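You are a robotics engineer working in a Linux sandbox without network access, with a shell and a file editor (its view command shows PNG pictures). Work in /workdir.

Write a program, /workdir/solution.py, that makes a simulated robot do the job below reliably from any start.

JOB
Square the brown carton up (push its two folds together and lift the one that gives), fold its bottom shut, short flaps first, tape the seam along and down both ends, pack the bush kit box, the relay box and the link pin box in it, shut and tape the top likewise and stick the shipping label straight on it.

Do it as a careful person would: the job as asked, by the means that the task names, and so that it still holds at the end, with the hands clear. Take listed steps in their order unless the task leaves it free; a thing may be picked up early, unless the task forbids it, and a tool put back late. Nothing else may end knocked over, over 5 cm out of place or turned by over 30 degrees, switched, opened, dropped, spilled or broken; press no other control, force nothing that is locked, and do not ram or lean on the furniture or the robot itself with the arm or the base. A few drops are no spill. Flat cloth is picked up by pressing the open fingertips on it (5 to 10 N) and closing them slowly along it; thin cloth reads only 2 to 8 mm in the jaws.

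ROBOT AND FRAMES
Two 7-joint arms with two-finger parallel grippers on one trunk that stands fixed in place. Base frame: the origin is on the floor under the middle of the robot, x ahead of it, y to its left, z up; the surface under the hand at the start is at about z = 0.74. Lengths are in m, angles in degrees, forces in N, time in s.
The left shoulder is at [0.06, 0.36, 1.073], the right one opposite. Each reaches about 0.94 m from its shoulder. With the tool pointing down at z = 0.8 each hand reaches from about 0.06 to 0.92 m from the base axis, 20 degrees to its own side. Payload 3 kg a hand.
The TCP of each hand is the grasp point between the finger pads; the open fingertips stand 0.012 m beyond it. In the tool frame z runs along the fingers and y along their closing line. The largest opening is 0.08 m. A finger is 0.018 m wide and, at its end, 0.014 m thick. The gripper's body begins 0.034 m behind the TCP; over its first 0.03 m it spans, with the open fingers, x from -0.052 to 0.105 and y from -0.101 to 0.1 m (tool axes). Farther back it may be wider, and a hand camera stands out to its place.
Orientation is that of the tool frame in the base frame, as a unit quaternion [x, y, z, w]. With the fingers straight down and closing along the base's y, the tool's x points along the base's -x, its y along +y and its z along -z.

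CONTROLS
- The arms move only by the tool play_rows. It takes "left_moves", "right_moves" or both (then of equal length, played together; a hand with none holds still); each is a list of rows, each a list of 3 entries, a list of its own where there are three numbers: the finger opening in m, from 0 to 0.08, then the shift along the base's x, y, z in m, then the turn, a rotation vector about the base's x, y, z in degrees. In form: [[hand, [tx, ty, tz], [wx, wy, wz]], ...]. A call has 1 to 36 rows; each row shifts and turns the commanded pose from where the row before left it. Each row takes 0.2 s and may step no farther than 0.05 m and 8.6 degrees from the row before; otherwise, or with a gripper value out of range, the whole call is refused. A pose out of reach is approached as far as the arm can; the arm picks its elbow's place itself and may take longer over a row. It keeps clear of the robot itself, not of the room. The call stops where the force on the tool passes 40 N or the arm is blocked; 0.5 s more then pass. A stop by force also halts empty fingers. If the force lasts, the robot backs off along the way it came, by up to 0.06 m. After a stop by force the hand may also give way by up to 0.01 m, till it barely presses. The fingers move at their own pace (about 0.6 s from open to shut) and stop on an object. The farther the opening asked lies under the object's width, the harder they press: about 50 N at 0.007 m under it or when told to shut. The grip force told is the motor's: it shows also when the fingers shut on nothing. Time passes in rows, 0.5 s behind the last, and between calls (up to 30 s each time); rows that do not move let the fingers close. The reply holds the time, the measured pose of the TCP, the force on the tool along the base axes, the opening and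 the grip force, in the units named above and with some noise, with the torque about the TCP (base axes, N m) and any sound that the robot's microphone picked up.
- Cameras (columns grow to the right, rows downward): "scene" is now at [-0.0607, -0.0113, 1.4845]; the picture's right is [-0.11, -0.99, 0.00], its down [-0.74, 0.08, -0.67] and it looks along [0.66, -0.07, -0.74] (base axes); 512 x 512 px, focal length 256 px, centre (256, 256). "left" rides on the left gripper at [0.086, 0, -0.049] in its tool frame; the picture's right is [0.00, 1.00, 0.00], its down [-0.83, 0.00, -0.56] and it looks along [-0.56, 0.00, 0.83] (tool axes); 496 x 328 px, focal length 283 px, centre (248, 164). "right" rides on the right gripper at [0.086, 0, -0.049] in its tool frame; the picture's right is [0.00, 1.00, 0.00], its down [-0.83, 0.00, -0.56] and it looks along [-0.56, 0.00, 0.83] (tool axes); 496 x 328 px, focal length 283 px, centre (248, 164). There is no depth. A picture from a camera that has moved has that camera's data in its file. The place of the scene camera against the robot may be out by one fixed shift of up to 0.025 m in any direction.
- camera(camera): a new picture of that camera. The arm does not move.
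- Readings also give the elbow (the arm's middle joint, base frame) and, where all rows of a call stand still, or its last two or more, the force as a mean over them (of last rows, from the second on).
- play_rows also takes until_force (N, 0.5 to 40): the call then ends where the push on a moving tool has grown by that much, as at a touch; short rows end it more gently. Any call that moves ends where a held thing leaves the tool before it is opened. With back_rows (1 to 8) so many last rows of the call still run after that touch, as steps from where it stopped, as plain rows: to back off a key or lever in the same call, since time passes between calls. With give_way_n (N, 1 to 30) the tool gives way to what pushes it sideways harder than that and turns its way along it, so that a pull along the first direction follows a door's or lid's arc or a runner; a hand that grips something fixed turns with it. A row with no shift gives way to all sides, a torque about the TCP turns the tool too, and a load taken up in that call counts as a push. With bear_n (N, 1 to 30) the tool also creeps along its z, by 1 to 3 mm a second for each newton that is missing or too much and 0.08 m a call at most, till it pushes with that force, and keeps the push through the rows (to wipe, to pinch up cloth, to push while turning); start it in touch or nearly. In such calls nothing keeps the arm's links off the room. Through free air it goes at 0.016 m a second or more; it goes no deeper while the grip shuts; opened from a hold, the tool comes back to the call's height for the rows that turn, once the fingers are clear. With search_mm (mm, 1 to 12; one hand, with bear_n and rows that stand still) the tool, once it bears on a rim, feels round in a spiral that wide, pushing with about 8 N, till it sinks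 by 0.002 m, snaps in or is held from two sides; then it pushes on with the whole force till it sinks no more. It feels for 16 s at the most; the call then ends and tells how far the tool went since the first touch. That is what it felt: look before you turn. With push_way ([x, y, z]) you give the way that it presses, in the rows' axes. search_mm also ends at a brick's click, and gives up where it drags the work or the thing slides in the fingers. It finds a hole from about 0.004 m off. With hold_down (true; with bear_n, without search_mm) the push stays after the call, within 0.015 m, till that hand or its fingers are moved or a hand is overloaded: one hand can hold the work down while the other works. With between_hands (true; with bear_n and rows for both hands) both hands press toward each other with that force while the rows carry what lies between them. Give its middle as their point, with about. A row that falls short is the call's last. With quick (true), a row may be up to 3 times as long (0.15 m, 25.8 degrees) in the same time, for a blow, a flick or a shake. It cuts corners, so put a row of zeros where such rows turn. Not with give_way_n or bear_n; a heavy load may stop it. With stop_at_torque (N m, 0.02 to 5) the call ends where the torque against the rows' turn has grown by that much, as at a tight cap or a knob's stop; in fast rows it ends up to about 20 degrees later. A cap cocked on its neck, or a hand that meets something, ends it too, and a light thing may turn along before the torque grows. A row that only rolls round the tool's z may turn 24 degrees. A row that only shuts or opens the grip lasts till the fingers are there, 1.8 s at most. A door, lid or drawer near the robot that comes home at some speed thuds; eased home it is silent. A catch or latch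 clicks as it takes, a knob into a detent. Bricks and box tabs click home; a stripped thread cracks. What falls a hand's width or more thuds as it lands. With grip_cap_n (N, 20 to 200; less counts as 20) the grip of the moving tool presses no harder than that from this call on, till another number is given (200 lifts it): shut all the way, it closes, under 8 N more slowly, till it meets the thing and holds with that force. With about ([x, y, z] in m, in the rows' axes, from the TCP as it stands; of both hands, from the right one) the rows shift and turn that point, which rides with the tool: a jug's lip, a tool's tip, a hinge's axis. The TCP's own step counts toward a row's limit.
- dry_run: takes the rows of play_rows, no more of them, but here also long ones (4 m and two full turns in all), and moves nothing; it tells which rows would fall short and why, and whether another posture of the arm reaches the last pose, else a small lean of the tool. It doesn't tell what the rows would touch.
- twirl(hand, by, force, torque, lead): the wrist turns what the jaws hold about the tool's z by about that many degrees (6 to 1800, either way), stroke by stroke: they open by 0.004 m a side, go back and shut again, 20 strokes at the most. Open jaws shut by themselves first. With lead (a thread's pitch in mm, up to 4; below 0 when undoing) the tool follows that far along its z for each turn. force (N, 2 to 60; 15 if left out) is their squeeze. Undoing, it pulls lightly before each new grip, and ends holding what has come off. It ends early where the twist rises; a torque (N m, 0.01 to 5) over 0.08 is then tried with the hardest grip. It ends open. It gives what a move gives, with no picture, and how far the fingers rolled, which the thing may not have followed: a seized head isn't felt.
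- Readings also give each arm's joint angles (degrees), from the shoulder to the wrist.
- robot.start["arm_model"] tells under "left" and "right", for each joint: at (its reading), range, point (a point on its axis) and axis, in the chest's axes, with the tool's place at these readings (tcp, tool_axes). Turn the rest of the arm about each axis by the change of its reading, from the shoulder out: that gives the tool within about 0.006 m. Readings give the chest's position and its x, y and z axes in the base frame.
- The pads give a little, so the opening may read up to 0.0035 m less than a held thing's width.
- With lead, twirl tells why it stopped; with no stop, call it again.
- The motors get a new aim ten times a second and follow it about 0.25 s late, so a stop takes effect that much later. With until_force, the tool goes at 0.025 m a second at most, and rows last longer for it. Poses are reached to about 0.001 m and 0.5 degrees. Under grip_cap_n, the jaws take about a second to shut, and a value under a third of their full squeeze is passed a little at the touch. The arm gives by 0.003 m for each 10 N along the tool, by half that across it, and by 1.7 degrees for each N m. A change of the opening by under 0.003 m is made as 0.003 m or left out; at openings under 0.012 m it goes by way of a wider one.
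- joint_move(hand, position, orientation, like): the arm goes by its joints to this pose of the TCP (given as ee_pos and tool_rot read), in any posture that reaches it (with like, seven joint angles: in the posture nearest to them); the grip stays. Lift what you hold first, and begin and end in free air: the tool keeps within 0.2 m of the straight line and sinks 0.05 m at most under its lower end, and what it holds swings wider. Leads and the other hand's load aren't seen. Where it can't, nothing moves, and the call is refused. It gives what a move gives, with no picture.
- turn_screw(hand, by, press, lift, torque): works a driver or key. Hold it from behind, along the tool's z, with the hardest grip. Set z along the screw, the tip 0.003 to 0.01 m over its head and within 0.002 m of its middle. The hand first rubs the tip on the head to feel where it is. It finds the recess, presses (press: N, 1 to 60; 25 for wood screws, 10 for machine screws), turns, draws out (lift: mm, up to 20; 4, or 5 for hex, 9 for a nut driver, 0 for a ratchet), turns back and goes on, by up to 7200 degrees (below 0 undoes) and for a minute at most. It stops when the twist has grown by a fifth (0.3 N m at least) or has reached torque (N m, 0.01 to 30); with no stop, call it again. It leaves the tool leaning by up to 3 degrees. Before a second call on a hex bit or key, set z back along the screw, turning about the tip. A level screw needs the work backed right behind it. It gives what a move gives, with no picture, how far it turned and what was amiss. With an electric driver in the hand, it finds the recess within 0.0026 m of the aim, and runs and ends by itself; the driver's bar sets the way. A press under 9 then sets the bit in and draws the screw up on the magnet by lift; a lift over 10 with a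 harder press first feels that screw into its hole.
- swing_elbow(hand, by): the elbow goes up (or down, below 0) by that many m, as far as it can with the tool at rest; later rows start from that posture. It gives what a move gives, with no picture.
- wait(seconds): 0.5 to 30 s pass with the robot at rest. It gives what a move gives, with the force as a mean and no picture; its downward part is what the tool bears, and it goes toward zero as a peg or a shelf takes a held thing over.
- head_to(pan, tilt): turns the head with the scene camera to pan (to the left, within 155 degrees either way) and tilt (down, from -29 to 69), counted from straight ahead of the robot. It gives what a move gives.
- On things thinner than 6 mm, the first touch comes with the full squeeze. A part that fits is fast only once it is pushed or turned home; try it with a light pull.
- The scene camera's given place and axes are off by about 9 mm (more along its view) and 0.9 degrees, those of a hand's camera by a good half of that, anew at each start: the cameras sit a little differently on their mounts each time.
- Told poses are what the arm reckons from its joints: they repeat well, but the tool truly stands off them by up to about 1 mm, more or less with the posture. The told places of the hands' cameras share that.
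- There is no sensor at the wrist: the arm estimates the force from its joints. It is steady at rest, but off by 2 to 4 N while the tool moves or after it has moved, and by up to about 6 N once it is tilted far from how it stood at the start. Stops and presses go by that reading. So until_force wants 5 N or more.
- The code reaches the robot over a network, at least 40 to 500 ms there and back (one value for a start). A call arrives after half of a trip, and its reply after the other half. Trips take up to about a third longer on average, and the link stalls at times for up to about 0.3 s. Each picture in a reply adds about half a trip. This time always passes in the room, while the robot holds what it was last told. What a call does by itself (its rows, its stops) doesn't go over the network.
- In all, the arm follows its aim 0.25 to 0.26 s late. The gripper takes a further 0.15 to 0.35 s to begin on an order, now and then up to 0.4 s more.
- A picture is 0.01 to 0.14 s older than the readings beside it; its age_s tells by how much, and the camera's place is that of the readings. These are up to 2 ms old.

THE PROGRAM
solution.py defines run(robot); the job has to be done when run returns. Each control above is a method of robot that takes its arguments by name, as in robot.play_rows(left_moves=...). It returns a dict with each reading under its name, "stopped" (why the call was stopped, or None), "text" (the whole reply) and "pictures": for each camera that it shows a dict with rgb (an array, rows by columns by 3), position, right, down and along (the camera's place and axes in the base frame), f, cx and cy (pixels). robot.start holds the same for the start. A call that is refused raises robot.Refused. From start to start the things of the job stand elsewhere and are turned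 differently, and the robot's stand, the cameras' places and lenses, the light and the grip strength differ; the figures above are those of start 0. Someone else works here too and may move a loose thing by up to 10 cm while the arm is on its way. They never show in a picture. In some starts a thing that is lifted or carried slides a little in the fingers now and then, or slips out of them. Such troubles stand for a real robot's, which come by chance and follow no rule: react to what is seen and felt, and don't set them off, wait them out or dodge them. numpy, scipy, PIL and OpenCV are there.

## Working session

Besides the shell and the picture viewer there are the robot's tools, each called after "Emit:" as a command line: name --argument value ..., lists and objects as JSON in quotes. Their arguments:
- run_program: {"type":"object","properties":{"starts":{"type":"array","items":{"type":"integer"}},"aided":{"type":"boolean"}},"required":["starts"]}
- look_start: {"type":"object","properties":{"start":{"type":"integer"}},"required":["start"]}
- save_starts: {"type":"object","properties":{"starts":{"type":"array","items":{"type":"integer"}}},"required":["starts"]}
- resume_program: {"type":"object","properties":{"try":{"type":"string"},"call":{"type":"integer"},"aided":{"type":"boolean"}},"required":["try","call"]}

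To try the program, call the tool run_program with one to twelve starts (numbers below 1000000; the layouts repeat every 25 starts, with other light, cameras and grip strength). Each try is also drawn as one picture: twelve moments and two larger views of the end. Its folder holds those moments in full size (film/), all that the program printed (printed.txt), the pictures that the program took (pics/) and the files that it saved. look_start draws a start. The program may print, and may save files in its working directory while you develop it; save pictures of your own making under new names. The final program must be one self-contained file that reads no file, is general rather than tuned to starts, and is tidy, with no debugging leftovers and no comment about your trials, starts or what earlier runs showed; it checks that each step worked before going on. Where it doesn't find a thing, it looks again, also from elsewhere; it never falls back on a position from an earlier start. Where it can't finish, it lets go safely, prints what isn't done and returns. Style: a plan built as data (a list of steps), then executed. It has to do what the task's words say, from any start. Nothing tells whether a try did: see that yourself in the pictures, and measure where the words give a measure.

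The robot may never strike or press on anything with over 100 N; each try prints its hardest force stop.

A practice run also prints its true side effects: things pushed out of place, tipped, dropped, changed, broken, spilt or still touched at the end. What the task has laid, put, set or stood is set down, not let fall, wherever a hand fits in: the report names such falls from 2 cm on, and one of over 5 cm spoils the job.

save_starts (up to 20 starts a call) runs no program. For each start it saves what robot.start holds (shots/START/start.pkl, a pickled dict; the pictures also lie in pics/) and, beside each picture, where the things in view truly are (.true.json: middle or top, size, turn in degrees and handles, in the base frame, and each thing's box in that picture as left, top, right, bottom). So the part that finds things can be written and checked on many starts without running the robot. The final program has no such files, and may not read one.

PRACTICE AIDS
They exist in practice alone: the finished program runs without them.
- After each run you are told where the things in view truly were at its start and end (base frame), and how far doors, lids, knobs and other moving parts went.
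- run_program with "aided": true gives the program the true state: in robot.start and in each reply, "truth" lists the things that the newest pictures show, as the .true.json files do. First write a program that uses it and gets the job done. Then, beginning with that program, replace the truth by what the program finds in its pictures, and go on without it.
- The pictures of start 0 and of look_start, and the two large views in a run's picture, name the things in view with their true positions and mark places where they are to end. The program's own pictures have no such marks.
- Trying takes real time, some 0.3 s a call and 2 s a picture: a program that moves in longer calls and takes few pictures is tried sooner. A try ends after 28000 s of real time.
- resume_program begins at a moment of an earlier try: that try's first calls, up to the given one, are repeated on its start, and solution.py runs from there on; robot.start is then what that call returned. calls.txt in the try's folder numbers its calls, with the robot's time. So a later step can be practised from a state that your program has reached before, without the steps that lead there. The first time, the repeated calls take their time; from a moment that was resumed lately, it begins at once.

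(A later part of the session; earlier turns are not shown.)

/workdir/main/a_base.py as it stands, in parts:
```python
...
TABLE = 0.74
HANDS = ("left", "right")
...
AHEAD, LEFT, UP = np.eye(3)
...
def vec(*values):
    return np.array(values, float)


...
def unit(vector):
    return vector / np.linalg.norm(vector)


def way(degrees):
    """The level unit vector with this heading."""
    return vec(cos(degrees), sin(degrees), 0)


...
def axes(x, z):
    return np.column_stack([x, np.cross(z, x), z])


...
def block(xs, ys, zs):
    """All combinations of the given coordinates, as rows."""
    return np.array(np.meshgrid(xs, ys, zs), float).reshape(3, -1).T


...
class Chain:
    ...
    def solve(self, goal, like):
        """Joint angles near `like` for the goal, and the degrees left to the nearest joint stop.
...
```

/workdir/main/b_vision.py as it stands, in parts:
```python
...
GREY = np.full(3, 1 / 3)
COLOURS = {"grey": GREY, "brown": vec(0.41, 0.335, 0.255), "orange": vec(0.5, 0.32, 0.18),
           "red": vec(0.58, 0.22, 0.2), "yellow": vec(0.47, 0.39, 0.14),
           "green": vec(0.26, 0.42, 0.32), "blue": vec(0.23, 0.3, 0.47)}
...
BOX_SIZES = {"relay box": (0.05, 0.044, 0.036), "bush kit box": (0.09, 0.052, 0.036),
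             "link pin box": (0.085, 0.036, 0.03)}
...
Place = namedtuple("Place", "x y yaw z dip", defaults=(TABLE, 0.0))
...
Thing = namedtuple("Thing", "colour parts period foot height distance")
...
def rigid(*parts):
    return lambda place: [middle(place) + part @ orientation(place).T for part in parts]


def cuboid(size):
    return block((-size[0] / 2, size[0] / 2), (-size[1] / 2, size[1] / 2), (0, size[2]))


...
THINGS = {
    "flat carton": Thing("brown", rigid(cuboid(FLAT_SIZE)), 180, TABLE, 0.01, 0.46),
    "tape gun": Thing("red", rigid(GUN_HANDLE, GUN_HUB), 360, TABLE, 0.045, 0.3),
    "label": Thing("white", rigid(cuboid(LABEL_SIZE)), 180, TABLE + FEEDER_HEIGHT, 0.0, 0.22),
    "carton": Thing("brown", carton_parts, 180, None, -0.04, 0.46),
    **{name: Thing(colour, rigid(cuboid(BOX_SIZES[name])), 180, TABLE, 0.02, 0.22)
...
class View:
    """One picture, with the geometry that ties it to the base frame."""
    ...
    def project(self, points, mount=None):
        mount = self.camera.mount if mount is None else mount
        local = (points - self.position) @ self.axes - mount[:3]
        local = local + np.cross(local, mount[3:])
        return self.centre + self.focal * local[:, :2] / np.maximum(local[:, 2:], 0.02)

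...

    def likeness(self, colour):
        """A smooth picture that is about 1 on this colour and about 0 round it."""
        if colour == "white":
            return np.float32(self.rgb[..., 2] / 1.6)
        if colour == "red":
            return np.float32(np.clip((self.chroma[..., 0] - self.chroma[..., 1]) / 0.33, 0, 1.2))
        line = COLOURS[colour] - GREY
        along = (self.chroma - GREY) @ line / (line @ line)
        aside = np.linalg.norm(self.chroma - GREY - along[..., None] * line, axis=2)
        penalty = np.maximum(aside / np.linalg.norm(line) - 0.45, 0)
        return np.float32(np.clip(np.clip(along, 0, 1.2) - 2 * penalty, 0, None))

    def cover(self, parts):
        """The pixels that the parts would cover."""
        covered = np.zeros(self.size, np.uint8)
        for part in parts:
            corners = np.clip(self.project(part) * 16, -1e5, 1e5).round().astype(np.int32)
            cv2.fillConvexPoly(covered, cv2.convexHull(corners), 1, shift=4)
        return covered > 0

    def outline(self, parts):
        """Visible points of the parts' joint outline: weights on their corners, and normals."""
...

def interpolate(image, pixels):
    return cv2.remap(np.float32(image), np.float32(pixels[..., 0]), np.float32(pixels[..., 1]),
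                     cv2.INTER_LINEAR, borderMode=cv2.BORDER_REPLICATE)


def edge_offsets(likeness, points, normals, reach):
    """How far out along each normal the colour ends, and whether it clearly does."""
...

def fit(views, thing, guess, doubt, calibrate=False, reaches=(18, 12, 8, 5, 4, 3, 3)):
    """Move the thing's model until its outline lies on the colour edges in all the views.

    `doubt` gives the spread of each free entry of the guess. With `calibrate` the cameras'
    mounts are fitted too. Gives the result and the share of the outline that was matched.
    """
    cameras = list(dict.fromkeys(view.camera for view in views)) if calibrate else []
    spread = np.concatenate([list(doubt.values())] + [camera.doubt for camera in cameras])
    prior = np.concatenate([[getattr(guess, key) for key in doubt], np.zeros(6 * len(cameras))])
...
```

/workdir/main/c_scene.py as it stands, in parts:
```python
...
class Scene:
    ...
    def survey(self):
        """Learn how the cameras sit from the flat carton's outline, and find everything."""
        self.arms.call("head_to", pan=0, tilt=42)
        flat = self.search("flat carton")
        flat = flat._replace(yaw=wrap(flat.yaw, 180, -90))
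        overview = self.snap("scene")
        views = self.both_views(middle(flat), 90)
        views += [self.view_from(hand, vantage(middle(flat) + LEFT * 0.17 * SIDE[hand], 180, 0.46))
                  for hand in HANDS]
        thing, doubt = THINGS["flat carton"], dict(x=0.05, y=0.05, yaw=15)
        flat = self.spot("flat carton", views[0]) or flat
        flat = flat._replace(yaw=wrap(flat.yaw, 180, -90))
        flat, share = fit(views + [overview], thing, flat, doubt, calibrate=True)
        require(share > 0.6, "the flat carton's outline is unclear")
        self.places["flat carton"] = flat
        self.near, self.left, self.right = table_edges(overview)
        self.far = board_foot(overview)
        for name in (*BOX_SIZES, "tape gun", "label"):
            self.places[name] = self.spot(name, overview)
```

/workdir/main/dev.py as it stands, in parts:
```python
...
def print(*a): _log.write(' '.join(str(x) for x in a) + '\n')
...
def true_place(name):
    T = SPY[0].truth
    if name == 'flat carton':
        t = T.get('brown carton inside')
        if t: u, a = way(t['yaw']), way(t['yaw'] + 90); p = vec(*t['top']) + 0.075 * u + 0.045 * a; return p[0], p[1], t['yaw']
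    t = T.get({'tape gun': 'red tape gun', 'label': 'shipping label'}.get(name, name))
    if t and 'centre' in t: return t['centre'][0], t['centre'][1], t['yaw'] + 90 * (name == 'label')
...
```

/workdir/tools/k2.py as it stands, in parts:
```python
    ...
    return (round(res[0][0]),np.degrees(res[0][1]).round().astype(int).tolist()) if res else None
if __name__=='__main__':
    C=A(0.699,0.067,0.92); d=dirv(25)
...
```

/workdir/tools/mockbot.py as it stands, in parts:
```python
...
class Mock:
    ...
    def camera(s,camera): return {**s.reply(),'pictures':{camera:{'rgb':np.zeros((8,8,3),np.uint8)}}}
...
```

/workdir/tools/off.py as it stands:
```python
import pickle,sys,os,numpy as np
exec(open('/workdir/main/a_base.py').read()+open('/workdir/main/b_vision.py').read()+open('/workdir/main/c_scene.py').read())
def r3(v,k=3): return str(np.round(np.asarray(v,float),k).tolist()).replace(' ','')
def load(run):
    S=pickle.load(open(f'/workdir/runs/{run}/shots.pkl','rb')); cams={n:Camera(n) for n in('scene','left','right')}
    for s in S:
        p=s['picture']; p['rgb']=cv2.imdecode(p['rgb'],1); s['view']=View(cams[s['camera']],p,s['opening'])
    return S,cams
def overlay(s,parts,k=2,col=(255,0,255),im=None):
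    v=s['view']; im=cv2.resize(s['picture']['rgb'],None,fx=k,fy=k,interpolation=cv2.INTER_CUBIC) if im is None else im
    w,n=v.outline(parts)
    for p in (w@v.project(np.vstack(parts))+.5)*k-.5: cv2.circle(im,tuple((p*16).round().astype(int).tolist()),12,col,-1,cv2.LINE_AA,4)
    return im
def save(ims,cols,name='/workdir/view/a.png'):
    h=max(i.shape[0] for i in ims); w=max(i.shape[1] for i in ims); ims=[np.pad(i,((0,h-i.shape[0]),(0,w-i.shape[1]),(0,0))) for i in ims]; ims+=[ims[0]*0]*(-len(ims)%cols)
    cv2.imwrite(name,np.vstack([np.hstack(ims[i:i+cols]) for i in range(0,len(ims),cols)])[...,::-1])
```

```bash
cd /workdir && cat runs/055_*/log.txt | cut -c1-150; cat > /tmp/t2.py <<'E'
exec(open('/workdir/tools/off.py').read())
def flat_parts(h):
    ew,el,es,al,as_,t=h; parts=[]; H=0.0052
    for (u0,z0),(u1,z1),up,inset,reach in(((-.185,0),(.035,0),-1,el,al),((.035,0),(.185,H),-1,es,as_),((-.035,H),(.185,H),1,el,al),((-.185,0),(-.035,H),1,es,as_)):
        for e,a in((ew,0.0505),(-inset,reach)):
            parts.append(np.array([[u,s*a,t+z+k*up*t] for u,z in((u0-e,z0),(u1+e,z1)) for s in(-1,1) for k in(0,1)]))
    return parts
def tp(S,name):
    for s in S:
        T=s['truth']
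        if name=='flat':
            t=T.get('brown carton inside')
            if t: p=vec(*t['top'])+0.075*way(t['yaw'])+0.045*way(t['yaw']+90); return vec(p[0],p[1],t['yaw'])
        else:
            t=T.get({'tape gun':'red tape gun','label':'shipping label'}.get(name,name))
            if t: return vec(*t['centre'][:2],t['yaw']+90*(name=='label'))
def joint(runs,names,shapes,h0,hs,iters=(10,6,4,3,3,2),verbose=True):
    D=[load(r) for r in runs]; x0=[h0]; sp=[hs]
    for S,c in D:
        x0.append(np.zeros(12)); sp.append(np.tile(np.repeat((.005,.008),3),2))
        for n in names: x0.append(tp(S,n)); sp.append([.001,.001,.35] if n=='flat' else [.0004,.0004,.35])
    x0=np.concatenate(x0); sp=np.concatenate(sp); x=x0.copy(); nh=len(h0); per=12+3*len(names)
    for reach in iters:
        J=[];r=[];tag=[]
        for k,(S,c) in enumerate(D):
            o=nh+k*per
            for s in S:
                if s['camera']=='scene' or s['step'] not in names: continue
                v=s['view']; n=s['step']; mo=o+6*(s['camera']=='right'); po=o+12+3*names.index(n); v.camera.mount=x[mo:mo+6].copy()
                parts=lambda x:rigid(*shapes(n,x[:nh]))(Place(*x[po:po+3],THINGS.get(n,THINGS['flat carton']).foot))
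                w,nr=v.outline(parts(x)); px=lambda x:v.project(np.vstack(parts(x)),x[mo:mo+6]); now=px(x)
                off,ok=edge_offsets(v.likeness(THINGS.get(n,THINGS['flat carton']).colour),w@now,nr,reach); j=np.zeros((len(w),len(x)))
                for i in [*range(nh),*range(mo,mo+6),*range(po,po+3)]:
                    y=x.copy(); y[i]+=sp[i]*.01; j[:,i]=(w@(px(y)-now)*nr).sum(1)*100
                J.append(j[ok]); r.append(off[ok]); tag+=[names.index(n)]*ok.sum(); s['parts']=parts(x); s['res']=(w@now)[ok],nr[ok],off[ok]
        J=np.vstack(J); r=np.concatenate(r); d=np.zeros(len(x)); tag=np.array(tag)
        for sc in(reach,reach/2,reach/4):
            t=.2/(1+((r-J@d)/sc)**2); d=np.linalg.solve(J.T*t@J+np.eye(len(x)),J.T*t@r+(x0-x)/sp)
        x=x+d*sp
    print('shape',r3(x[:nh],4)); e=r-J@d; print('res',[(n[:4],r3([np.median(e[tag==i]),np.median(abs(e[tag==i]))],2)) for i,n in enumerate(names)])
    for k in range(len(D)): o=nh+k*per; print(r3(x[o:o+12]*1e3,1),r3((x-x0)[o+12:o+per]*np.tile([1e3,1e3,1],len(names)),1))
    return D,x
if __name__=='__main__':
  R=['055_start%d'%k for k in(3,8,12,19)]
  D,x=joint(R,['flat',*BOX_SIZES],lambda n,h:flat_parts(h[:6]) if n=='flat' else [cuboid(np.array(BOX_SIZES[n])+h[6])],vec(.001,.002,.002,.126,.122,.0035,0),vec(.003,.003,.003,.003,.003,.001,.001))
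  ims=[]
  for s in D[0][0][1:6]+D[0][0][6:7]:
    im=cv2.resize(s['picture']['rgb'],None,fx=1.3,fy=1.3)
    for p,n,o in zip(*s['res']): cv2.line(im,tuple((p*1.3).astype(int).tolist()),tuple(((p+n*o*10)*1.3).astype(int).tolist()),(255,0,255))
    ims.append(im)
  save(ims,3)
E
cp /tmp/t2.py tools/joint.py; time python /tmp/t2.py
```

```text
end 78 110.0
end 78 128.1
end 77 141.6
end 77 106.5
shape [0.0017,0.002,0.002,0.1269,0.1256,0.0014,-0.0015]
res [('flat', '[0.04,0.36]'), ('rela', '[0.49,0.58]'), ('bush', '[-0.17,0.66]'), ('link', '[0.11,0.48]')]
[-1.6,-4.9,3.1,2.1,-1.4,13.0,-4.1,-2.0,2.2,1.4,-5.4,-5.1] [-0.7,0.3,-0.1,0.2,1.0,0.0,-0.6,-0.3,-0.1,-0.1,1.2,0.0]
[-0.5,2.0,10.8,5.0,7.2,-1.2,1.2,-1.9,14.1,0.7,-8.7,-0.4] [-0.5,-0.3,0.1,-0.5,0.3,-0.0,-0.5,-0.7,0.2,-0.1,0.1,0.1]
[1.5,1.2,-0.6,-5.4,1.8,-1.3,-0.2,-2.2,5.0,7.0,7.9,-9.8] [-1.2,-1.7,-0.5,-0.5,0.4,-0.0,-0.8,-0.9,-0.1,-0.2,0.1,0.0]
[3.0,3.1,6.5,0.7,7.0,3.8,-3.8,-1.2,-11.6,0.5,1.6,-4.1] [0.5,0.7,0.6,-0.2,0.2,0.1,-0.1,-0.1,0.1,-0.4,-0.2,-0.0]
real	0m12.665s
user	0m12.183s
sys	0m0.737s
```

View /workdir/view/a.png

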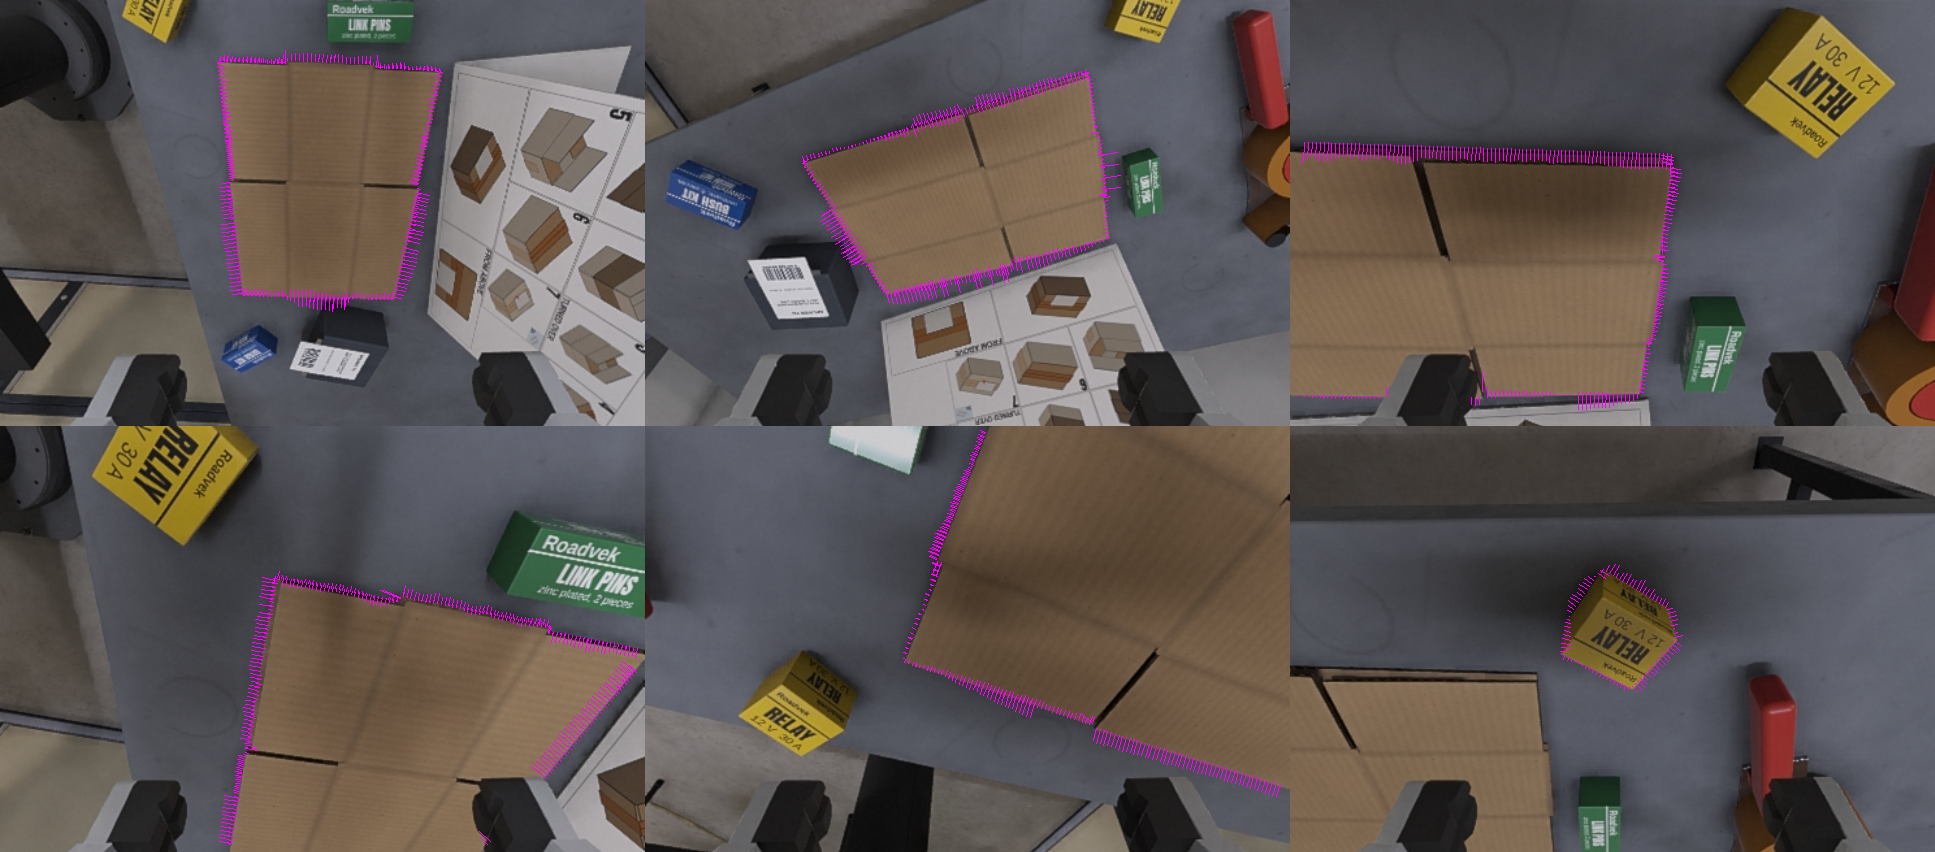

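```bash
cd /workdir && cat > /tmp/t3.py <<'E'
__name__='x'
exec(open('/workdir/tools/joint.py').read())
R=['055_start%d'%k for k in(3,8,12,19)]
_lk=View.likeness; _eo=edge_offsets
def lk(self,c):
    L=_lk(self,c); return np.dstack([L,L*self.rgb.sum(2)**POW/3]).astype('f4')
def edge_offsets(likeness, points, normals, reach):
    steps = np.arange(-reach - 2, reach + 2.01, 0.5)
    lines = points[:, None] + normals[:, None] * steps[:, None]
    beside = normals[:, None, ::-1] * (1, -1)
    both = sum(interpolate(likeness, lines + beside * shift) for shift in (-1, 0, 1)) / 3
    profile, lin = both[...,0], both[...,1]
    drop = profile[:, :-8] - profile[:, 8:]
    slope = np.maximum(lin[:, 3:-5] - lin[:, 5:-3], 0)
    steps = steps[4:-4]
    best = np.argmax(drop * np.exp(-0.5 * (steps / reach) ** 2), axis=1)
    near = slope ** 2 * (abs(steps - steps[best, None]) <= 2)
    return near @ steps / (near.sum(1) + 1e-9), drop[np.arange(len(best)), best] > 0.25
View.likeness=lk
_pr=View.project
def pr(self,p,m=None):
    d=(_pr(self,p,m)-self.centre)/self.focal; return self.centre+self.focal*d*(1+K1*np.minimum((d**2).sum(1,keepdims=True),1.2))*FS
View.project=pr
for POW,K1,FS in((1,0,1),(0.5,0,1),(1,-0.01,1),(1,0.01,1)):
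    print('---',POW,K1,FS)
    D,x=joint(R,['flat',*BOX_SIZES],lambda n,h:flat_parts(h[:6]) if n=='flat' else [cuboid(np.array(BOX_SIZES[n])+h[6])],vec(.001,.002,.002,.126,.122,.0035,0),vec(.003,.003,.003,.003,.003,.001,.001),iters=(10,6,4,3,3))
E
python /tmp/t3.py | grep -v '^\[' ; python - <<'E'
exec(open('/workdir/tools/off.py').read())
S,c=load('055_start3')
for s in S[1:12]:
    p=s['picture']; R=Rotation.from_quat(s['hand'][1]).as_matrix(); print(p['age_s'],r3((np.array(p['position'])-s['hand'][0])@R,4),r3(np.array(p['along'])@R),r3(np.array(p['right'])@R),p['position'],p['along'])
a=S[3]['picture']['rgb']; b=S[6]['picture']['rgb']; d=S[5]['picture']['rgb']
save([cv2.resize(x,None,fx=7,fy=7,interpolation=cv2.INTER_NEAREST) for x in (a[100:160,230:310],b[100:210,200:310],d[190:250,310:390])],3)
E
```

```text
--- 1 0 1
shape [0.0013,0.0027,0.0026,0.1264,0.1242,0.0021,-0.0012]
res [('flat', '[0.01,0.35]'), ('rela', '[0.33,0.5]'), ('bush', '[-0.08,0.53]'), ('link', '[0.13,0.4]')]
--- 0.5 0 1
shape [0.0015,0.0024,0.0023,0.1266,0.125,0.0017,-0.0013]
res [('flat', '[0.02,0.38]'), ('rela', '[0.44,0.59]'), ('bush', '[-0.11,0.6]'), ('link', '[0.12,0.47]')]
--- 1 -0.01 1
shape [0.0011,0.0028,0.0027,0.1263,0.124,0.0022,-0.0014]
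res [('flat', '[-0.0,0.36]'), ('rela', '[0.31,0.45]'), ('bush', '[-0.15,0.52]'), ('link', '[0.15,0.44]')]
--- 1 0.01 1
shape [0.0015,0.0025,0.0024,0.1266,0.1246,0.0021,-0.0009]
res [('flat', '[0.03,0.37]'), ('rela', '[0.34,0.56]'), ('bush', '[-0.0,0.58]'), ('link', '[0.14,0.41]')]
0.021 [0.0866,0.0007,-0.0488] [-0.562,0.001,0.827] [-0.0,1.0,-0.001] [0.7566 0.1843 1.1811] [-0.0025 -0.5631 -0.8264]
0.019 [0.0855,0.0006,-0.0492] [-0.562,-0.0,0.827] [-0.001,1.0,-0.001] [0.4976 0.0026 1.1812] [ 0.5296 -0.1917 -0.8263]
0.017 [0.0851,0.0003,-0.0487] [-0.562,0.001,0.827] [-0.002,1.0,-0.002] [0.5471 0.0635 0.9439] [ 0.5635 -0.0033 -0.8261]
0.024 [0.0869,0.0006,-0.0484] [-0.562,-0.0,0.827] [-0.0,1.0,-0.0] [0.6518 0.1883 0.9426] [ 0.1    -0.554  -0.8265]
0.037 [0.0867,-0.0002,-0.048] [-0.563,-0.002,0.827] [-0.001,1.0,0.002] [0.7946 0.1059 0.9431] [-0.5295 -0.1908 -0.8266]
0.017 [0.0852,0.0005,-0.0489] [-0.562,0.0,0.827] [-0.001,1.0,-0.001] [0.4768 0.1529 0.9463] [ 0.5623  0.0009 -0.8269]
0.02 [0.0867,0.0005,-0.0483] [-0.562,0.0,0.827] [0.001,1.0,0.001] [0.5728 0.2678 0.9459] [ 0.0936 -0.5535 -0.8275]
0.023 [0.0854,0.0003,-0.0485] [-0.562,0.001,0.827] [-0.001,1.0,-0.002] [0.6876 0.136  0.946 ] [ 0.5619  0.0019 -0.8273]
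0.03 [0.0864,0.0009,-0.0479] [-0.562,-0.002,0.827] [-0.001,1.0,0.002] [0.7836 0.2511 0.9462] [ 0.0998 -0.5531 -0.827 ]
0.032 [0.085,0.0007,-0.0488] [-0.563,0.001,0.827] [-0.0,1.0,-0.001] [0.5889 0.3018 1.0384] [ 0.5658 -0.0049 -0.8245]
0.024 [0.0861,0.001,-0.0484] [-0.561,-0.002,0.828] [-0.002,1.0,0.001] [0.7201 0.4579 1.0392] [ 0.0992 -0.5556 -0.8255]
```

View /workdir/view/a.png

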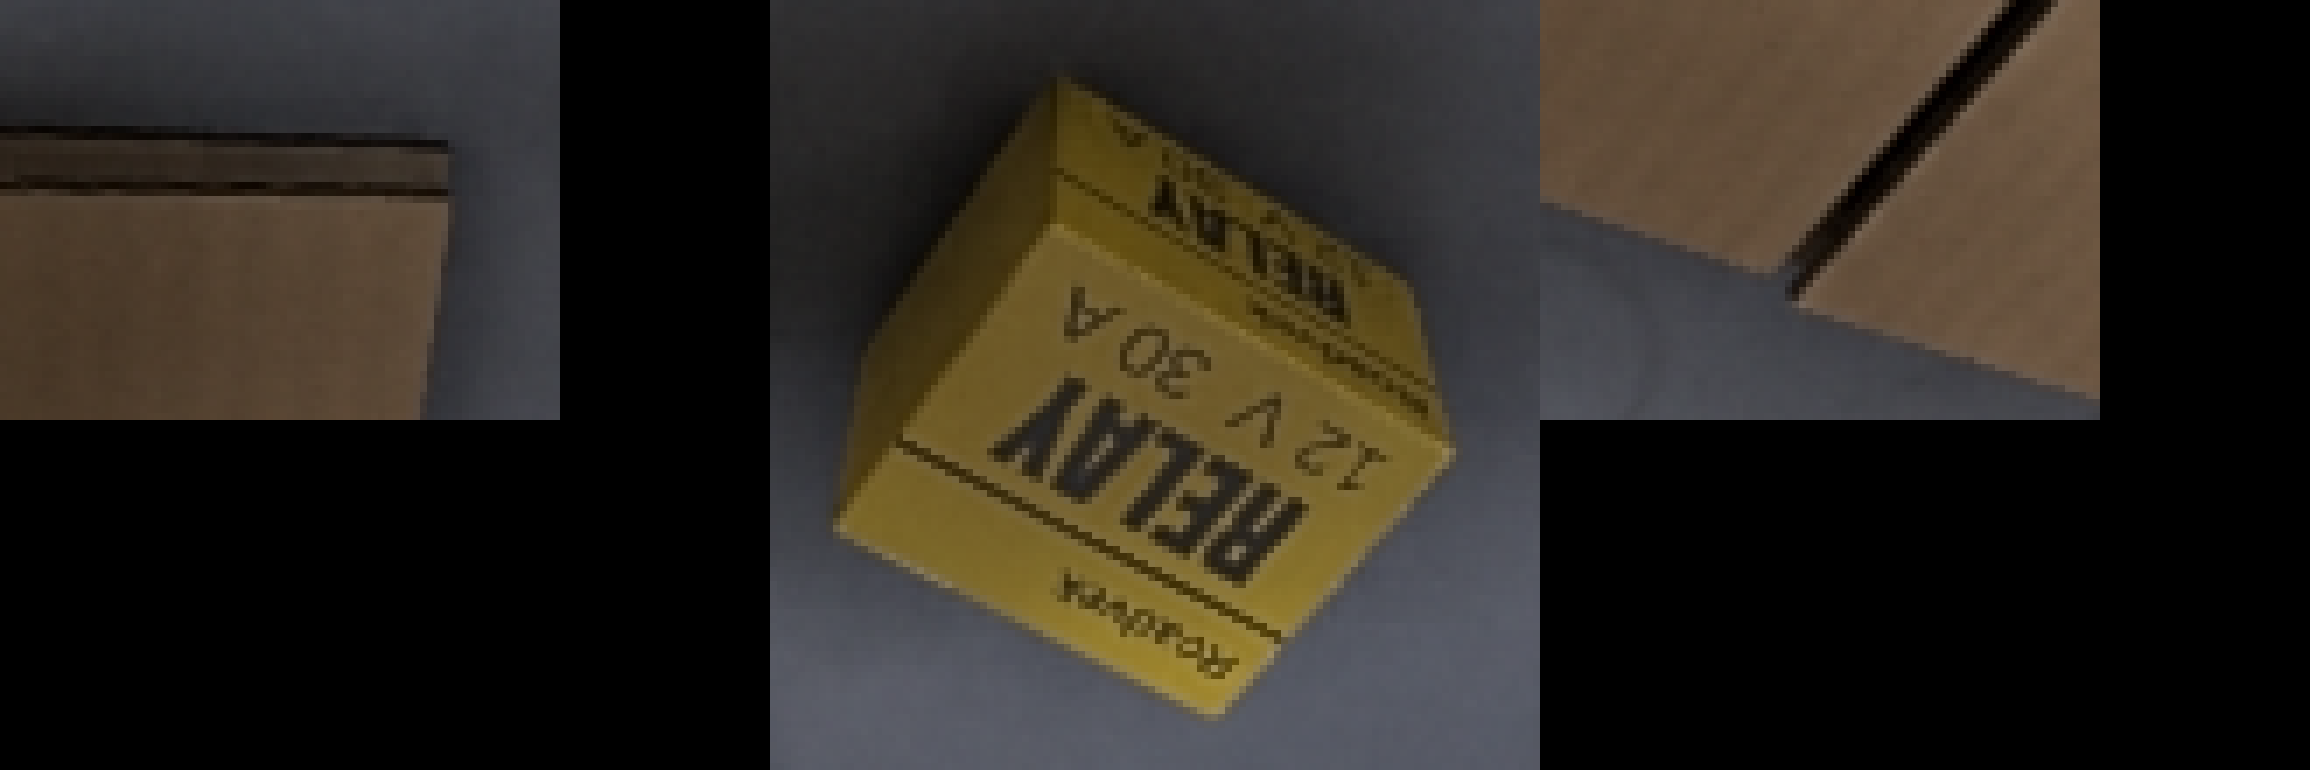

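```bash
cd /workdir && python - <<'E'
s=open('main/b_vision.py').read()
old=s[s.index("def interpolate"):s.index("def fit(")]
new='''def edge_offsets(likeness, points, normals, reach):
    """How far out along each normal the colour ends, and whether it clearly does."""
    steps = np.arange(-reach - 2, reach + 2.01, 0.5)
    lines = points[:, None] + normals[:, None] * steps[:, None]
    beside = normals[:, None, ::-1] * (1, -1)
    samples = sum(cv2.remap(likeness, np.float32(lines + beside * shift), None, cv2.INTER_LINEAR,
                            borderMode=cv2.BORDER_REPLICATE) for shift in (-1, 0, 1)) / 3
    hue, amount = samples[..., 0], samples[..., 1]
    drop = hue[:, :-8] - hue[:, 8:]
    slope = np.maximum(amount[:, 3:-5] - amount[:, 5:-3], 0)
    steps = steps[4:-4]
    best = np.argmax(drop * np.exp(-0.5 * (steps / reach) ** 2), axis=1)
    near = slope ** 2 * (abs(steps - steps[best, None]) <= 2)
    return near @ steps / (near.sum(1) + 1e-9), drop[np.arange(len(best)), best] > 0.25


'''
s=s.replace(old,new)
old=s[s.index("    def likeness(self"):s.index("    def cover(self")]
new='''    def likeness(self, colour):
        """A picture that is about 1 on this colour and 0 round it, and the same times brightness."""
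        if colour == "white":
            return np.float32(np.dstack([self.rgb[..., 2] / 1.6] * 2))
        if colour == "red":
            hue = np.clip((self.chroma[..., 0] - self.chroma[..., 1]) / 0.33, 0, 1.2)
        else:
            line = COLOURS[colour] - GREY
            along = (self.chroma - GREY) @ line / (line @ line)
            aside = np.linalg.norm(self.chroma - GREY - along[..., None] * line, axis=2)
            penalty = np.maximum(aside / np.linalg.norm(line) - 0.45, 0)
            hue = np.clip(np.clip(along, 0, 1.2) - 2 * penalty, 0, None)
        return np.float32(np.dstack([hue, hue * self.rgb.mean(2)]))

'''
s=s.replace(old,new)
open('main/b_vision.py','w').write(s)
s=open('tools/joint.py').read()
old=s[s.index("def flat_parts"):s.index("def tp(")]
new='''def flat_parts(h):
    ew,el,es,al,as_,t=h; parts=[]; H=0.0052
    for (u0,z0),(u1,z1),up,inset,reach in(((-.185,0),(.035,0),0,el,al),((.035,0),(.185,H),0,es,as_),((-.035,H),(.185,H),1,el,al),((-.185,0),(-.035,H),1,es,as_)):
        for e,a in((ew,0.0505),(-inset,reach)):
            parts.append(np.array([[u,s*a,t+z+up*t] for u,z in((u0-e,z0),(u1+e,z1)) for s in(-1,1)]))
    return parts
'''
open('tools/joint.py','w').write(s.replace(old,new))
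E
cat > /tmp/t3.py <<'E'
__name__='x'
exec(open('/workdir/tools/joint.py').read())
R=['055_start%d'%k for k in(3,8,12,19)]
D,x=joint(R,['flat',*BOX_SIZES],lambda n,h:flat_parts(h[:6]) if n=='flat' else [cuboid(np.array(BOX_SIZES[n])+h[6:9])],vec(.001,.002,.002,.126,.122,.0035,0,0,0),vec(.003,.003,.003,.003,.003,.001,.001,.001,.001),iters=(10,6,4,3,3))
th=Thing('brown',rigid(*flat_parts(x[:6])),180,TABLE,.01,.46)
for sub in((0,1),(0,1,2),(0,2),(0,4),(0,2,4),(1,3),(1,2,4),(0,1,2,3,4)):
    E=[];F=[]
    for S,c in D:
        for k in c.values(): k.mount=np.zeros(6)
        V=[[s['view'] for s in S if s['step']=='flat' and s['camera']==h] for h in HANDS]; t=tp(S,'flat')
        p,q=fit([v[i] for v in V for i in sub],th,Place(*t),dict(x=.05,y=.05,yaw=15),calibrate=True); F.append((np.array(p[:2])-t[:2])*1e3)
        for s in S:
            if s['step'] in BOX_SIZES:
                t=tp(S,s['step']); p,q=fit([s['view']],THINGS[s['step']],Place(*t),dict(x=.02,y=.02,yaw=15)); e=np.r_[np.array(p[:2])-t[:2],0]; h=unit(s['view'].axes[:,2]*[1,1,0]); E.append([e@h*1e3,e@np.cross(UP,h)*1e3,p.yaw-t[2]])
    E=np.array(E); print(sub,'flat',r3(np.abs(F).max(0),1),'box mean',r3(E.mean(0),1),'sd',r3(E.std(0),1),'max',r3(abs(E).max(0),1))
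E
python /tmp/t3.py
```

```text
shape [0.0015,0.0025,0.0024,0.1268,0.1252,0.0014,-0.0007,-0.0001,-0.0032]
res [('flat', '[0.0,0.38]'), ('rela', '[0.09,0.37]'), ('bush', '[-0.13,0.4]'), ('link', '[0.09,0.31]')]
[-1.7,-5.1,1.9,2.1,-1.4,14.1,-3.7,-2.4,1.2,0.9,-6.1,-3.9] [-0.9,0.5,-0.2,0.5,1.1,0.0,-0.5,0.0,-0.2,0.0,1.5,-0.1]
[-0.8,1.9,10.0,4.9,7.8,-1.5,1.2,-1.6,13.2,1.7,-8.4,-0.4] [-0.6,0.1,0.2,-0.4,0.2,-0.1,-0.4,-0.4,0.1,-0.0,-0.1,0.2]
[1.5,1.2,-1.2,-5.4,1.8,-0.9,-0.0,-2.3,4.0,7.5,7.8,-9.3] [-1.3,-1.5,-0.5,-0.3,0.5,-0.1,-0.8,-1.0,-0.1,-0.1,-0.1,0.0]
[3.1,3.3,5.8,1.3,6.9,4.1,-3.7,-1.1,-12.6,1.0,1.3,-2.9] [0.5,1.0,0.6,0.1,0.1,0.1,0.3,0.2,0.2,-0.1,-0.2,-0.0]
(0, 1) flat [2.0,1.7] box mean [0.1,-0.1,-0.2] sd [1.4,0.9,0.5] max [3.1,2.5,1.5]
(0, 1, 2) flat [1.7,1.6] box mean [-1.0,0.7,-0.3] sd [1.2,1.1,0.6] max [4.0,2.4,1.9]
(0, 2) flat [0.8,1.1] box mean [-0.6,0.8,-0.3] sd [1.3,0.9,0.6] max [3.6,2.7,1.7]
(0, 4) flat [2.1,1.8] box mean [-0.3,0.4,0.2] sd [1.4,1.1,0.5] max [2.9,2.4,1.2]
(0, 2, 4) flat [1.3,1.6] box mean [-1.1,0.3,-0.1] sd [0.9,0.9,0.6] max [3.1,2.0,1.5]
(1, 3) flat [6.6,1.7] box mean [-1.7,-0.4,-0.3] sd [3.3,2.0,0.9] max [16.0,4.7,3.7]
(1, 2, 4) flat [1.2,1.6] box mean [-1.1,0.3,-0.1] sd [1.0,0.9,0.7] max [3.1,2.1,2.0]
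(0, 1, 2, 3, 4) flat [1.4,1.6] box mean [-1.0,0.2,-0.1] sd [1.0,0.8,0.6] max [3.2,2.0,1.4]
```

```bash
cd /workdir && cat > /tmp/t3.py <<'E'
__name__='x'
exec(open('/workdir/tools/joint.py').read())
R=['055_start%d'%k for k in(3,8,12,19)]
_pr=View.project
def pr(self,p,m=None):
    d=(_pr(self,p,m)-self.centre)/self.focal; return self.centre+self.focal*d*FS
View.project=pr
for FS in(0.99,1,1.01):
    print(FS)
    D,x=joint(R,['flat',*BOX_SIZES],lambda n,h:[q+UP*h[9] for q in(flat_parts(h[:6]) if n=='flat' else [cuboid(np.array(BOX_SIZES[n])+h[6:9])])],vec(.001,.002,.002,.126,.122,.0035,0,0,0,0),vec(.003,.003,.003,.003,.003,.001,.001,.001,.001,.003),iters=(10,6,4,3,3))
E
python /tmp/t3.py | grep -v '^\['
```

```text
0.99
shape [0.0014,0.0025,0.0024,0.1267,0.1253,0.0011,-0.0012,-0.0004,-0.0038,0.0047]
res [('flat', '[0.06,0.4]'), ('rela', '[0.13,0.4]'), ('bush', '[-0.18,0.47]'), ('link', '[0.1,0.33]')]
1
shape [0.0015,0.0025,0.0024,0.1268,0.1252,0.0013,-0.0007,-0.0001,-0.0033,0.002]
res [('flat', '[0.0,0.38]'), ('rela', '[0.09,0.37]'), ('bush', '[-0.13,0.41]'), ('link', '[0.09,0.31]')]
1.01
shape [0.0016,0.0025,0.0024,0.1268,0.1252,0.0015,-0.0002,0.0002,-0.0028,-0.0005]
res [('flat', '[-0.05,0.39]'), ('rela', '[0.08,0.32]'), ('bush', '[-0.11,0.37]'), ('link', '[0.09,0.29]')]
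```

```bash
cd /workdir && cat > /tmp/t3.py <<'E'
__name__='x'
exec(open('/workdir/tools/joint.py').read())
R=['055_start%d'%k for k in(3,8,12,19)]
FL=[q+UP*0.002 for q in flat_parts([.0015,.0025,.0025,.1268,.1252,.0013])]
def shapes(n,h):
    if n=='flat': return FL
    if n in BOX_SIZES: return [cuboid(np.array(BOX_SIZES[n])-[0,0,.0033])+UP*.002]
    if n=='label': return [block((-h[10],h[10]),(-h[11],h[11]),(0,))]
    return [block(h[0:2],h[2:4],h[4:6]),np.array([vec(h[6],h[7],h[8])+way(a)*h[9] for a in range(0,360,15)])]
D,x=joint(R,['flat',*BOX_SIZES,'tape gun','label'],shapes,vec(-.1535,-.0335,-.0285,-.0085,.014,.05,.025,.008,.054,.036,.057,.038),np.full(12,.008),iters=(14,10,8,6,4,3,3,3))
ims=[]
for S,c in D[:3]:
  for s in S:
    if s['step'] in('tape gun','label'): ims.append(overlay(s,s['parts'],1.5)[:400,120:620])
save(ims[:8],4)
E
python /tmp/t3.py
```

```text
shape [-0.1503,-0.0229,-0.027,-0.006,0.0151,0.0416,0.0363,0.0099,0.0533,0.0359,0.057,0.0379]
res [('flat', '[0.03,0.38]'), ('rela', '[-0.11,0.37]'), ('bush', '[-0.24,0.48]'), ('link', '[-0.03,0.32]'), ('tape', '[0.02,0.19]'), ('labe', '[0.01,0.13]')]
[-1.8,-3.9,0.2,2.5,-1.3,13.7,-3.8,-1.2,-0.4,1.1,-5.7,-4.2] [-0.9,0.6,-0.1,0.5,1.1,0.0,-0.4,0.1,-0.2,0.1,1.4,-0.1,0.1,0.8,-0.6,-0.4,0.1,0.1]
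[-0.8,3.0,8.2,5.1,7.8,-1.6,1.2,-0.6,11.7,1.6,-8.3,-0.8] [-0.7,0.1,0.2,-0.4,0.2,-0.1,-0.4,-0.2,0.1,0.1,-0.1,0.2,-0.3,-0.3,-0.2,0.0,-0.1,-0.2]
[1.5,2.4,-2.9,-5.2,1.8,-1.1,0.1,-1.0,2.5,7.8,7.7,-9.6] [-1.3,-1.4,-0.5,-0.3,0.5,-0.1,-0.7,-1.0,-0.1,-0.1,-0.1,0.0,0.1,-0.5,0.3,-0.5,-0.6,0.1]
[3.2,4.4,4.1,1.3,6.7,4.3,-3.8,-0.0,-14.2,1.0,1.5,-2.9] [0.5,1.0,0.6,0.2,0.1,0.1,0.3,0.1,0.2,-0.1,-0.3,-0.0,0.1,0.0,0.4,-0.2,0.4,-0.0]
```

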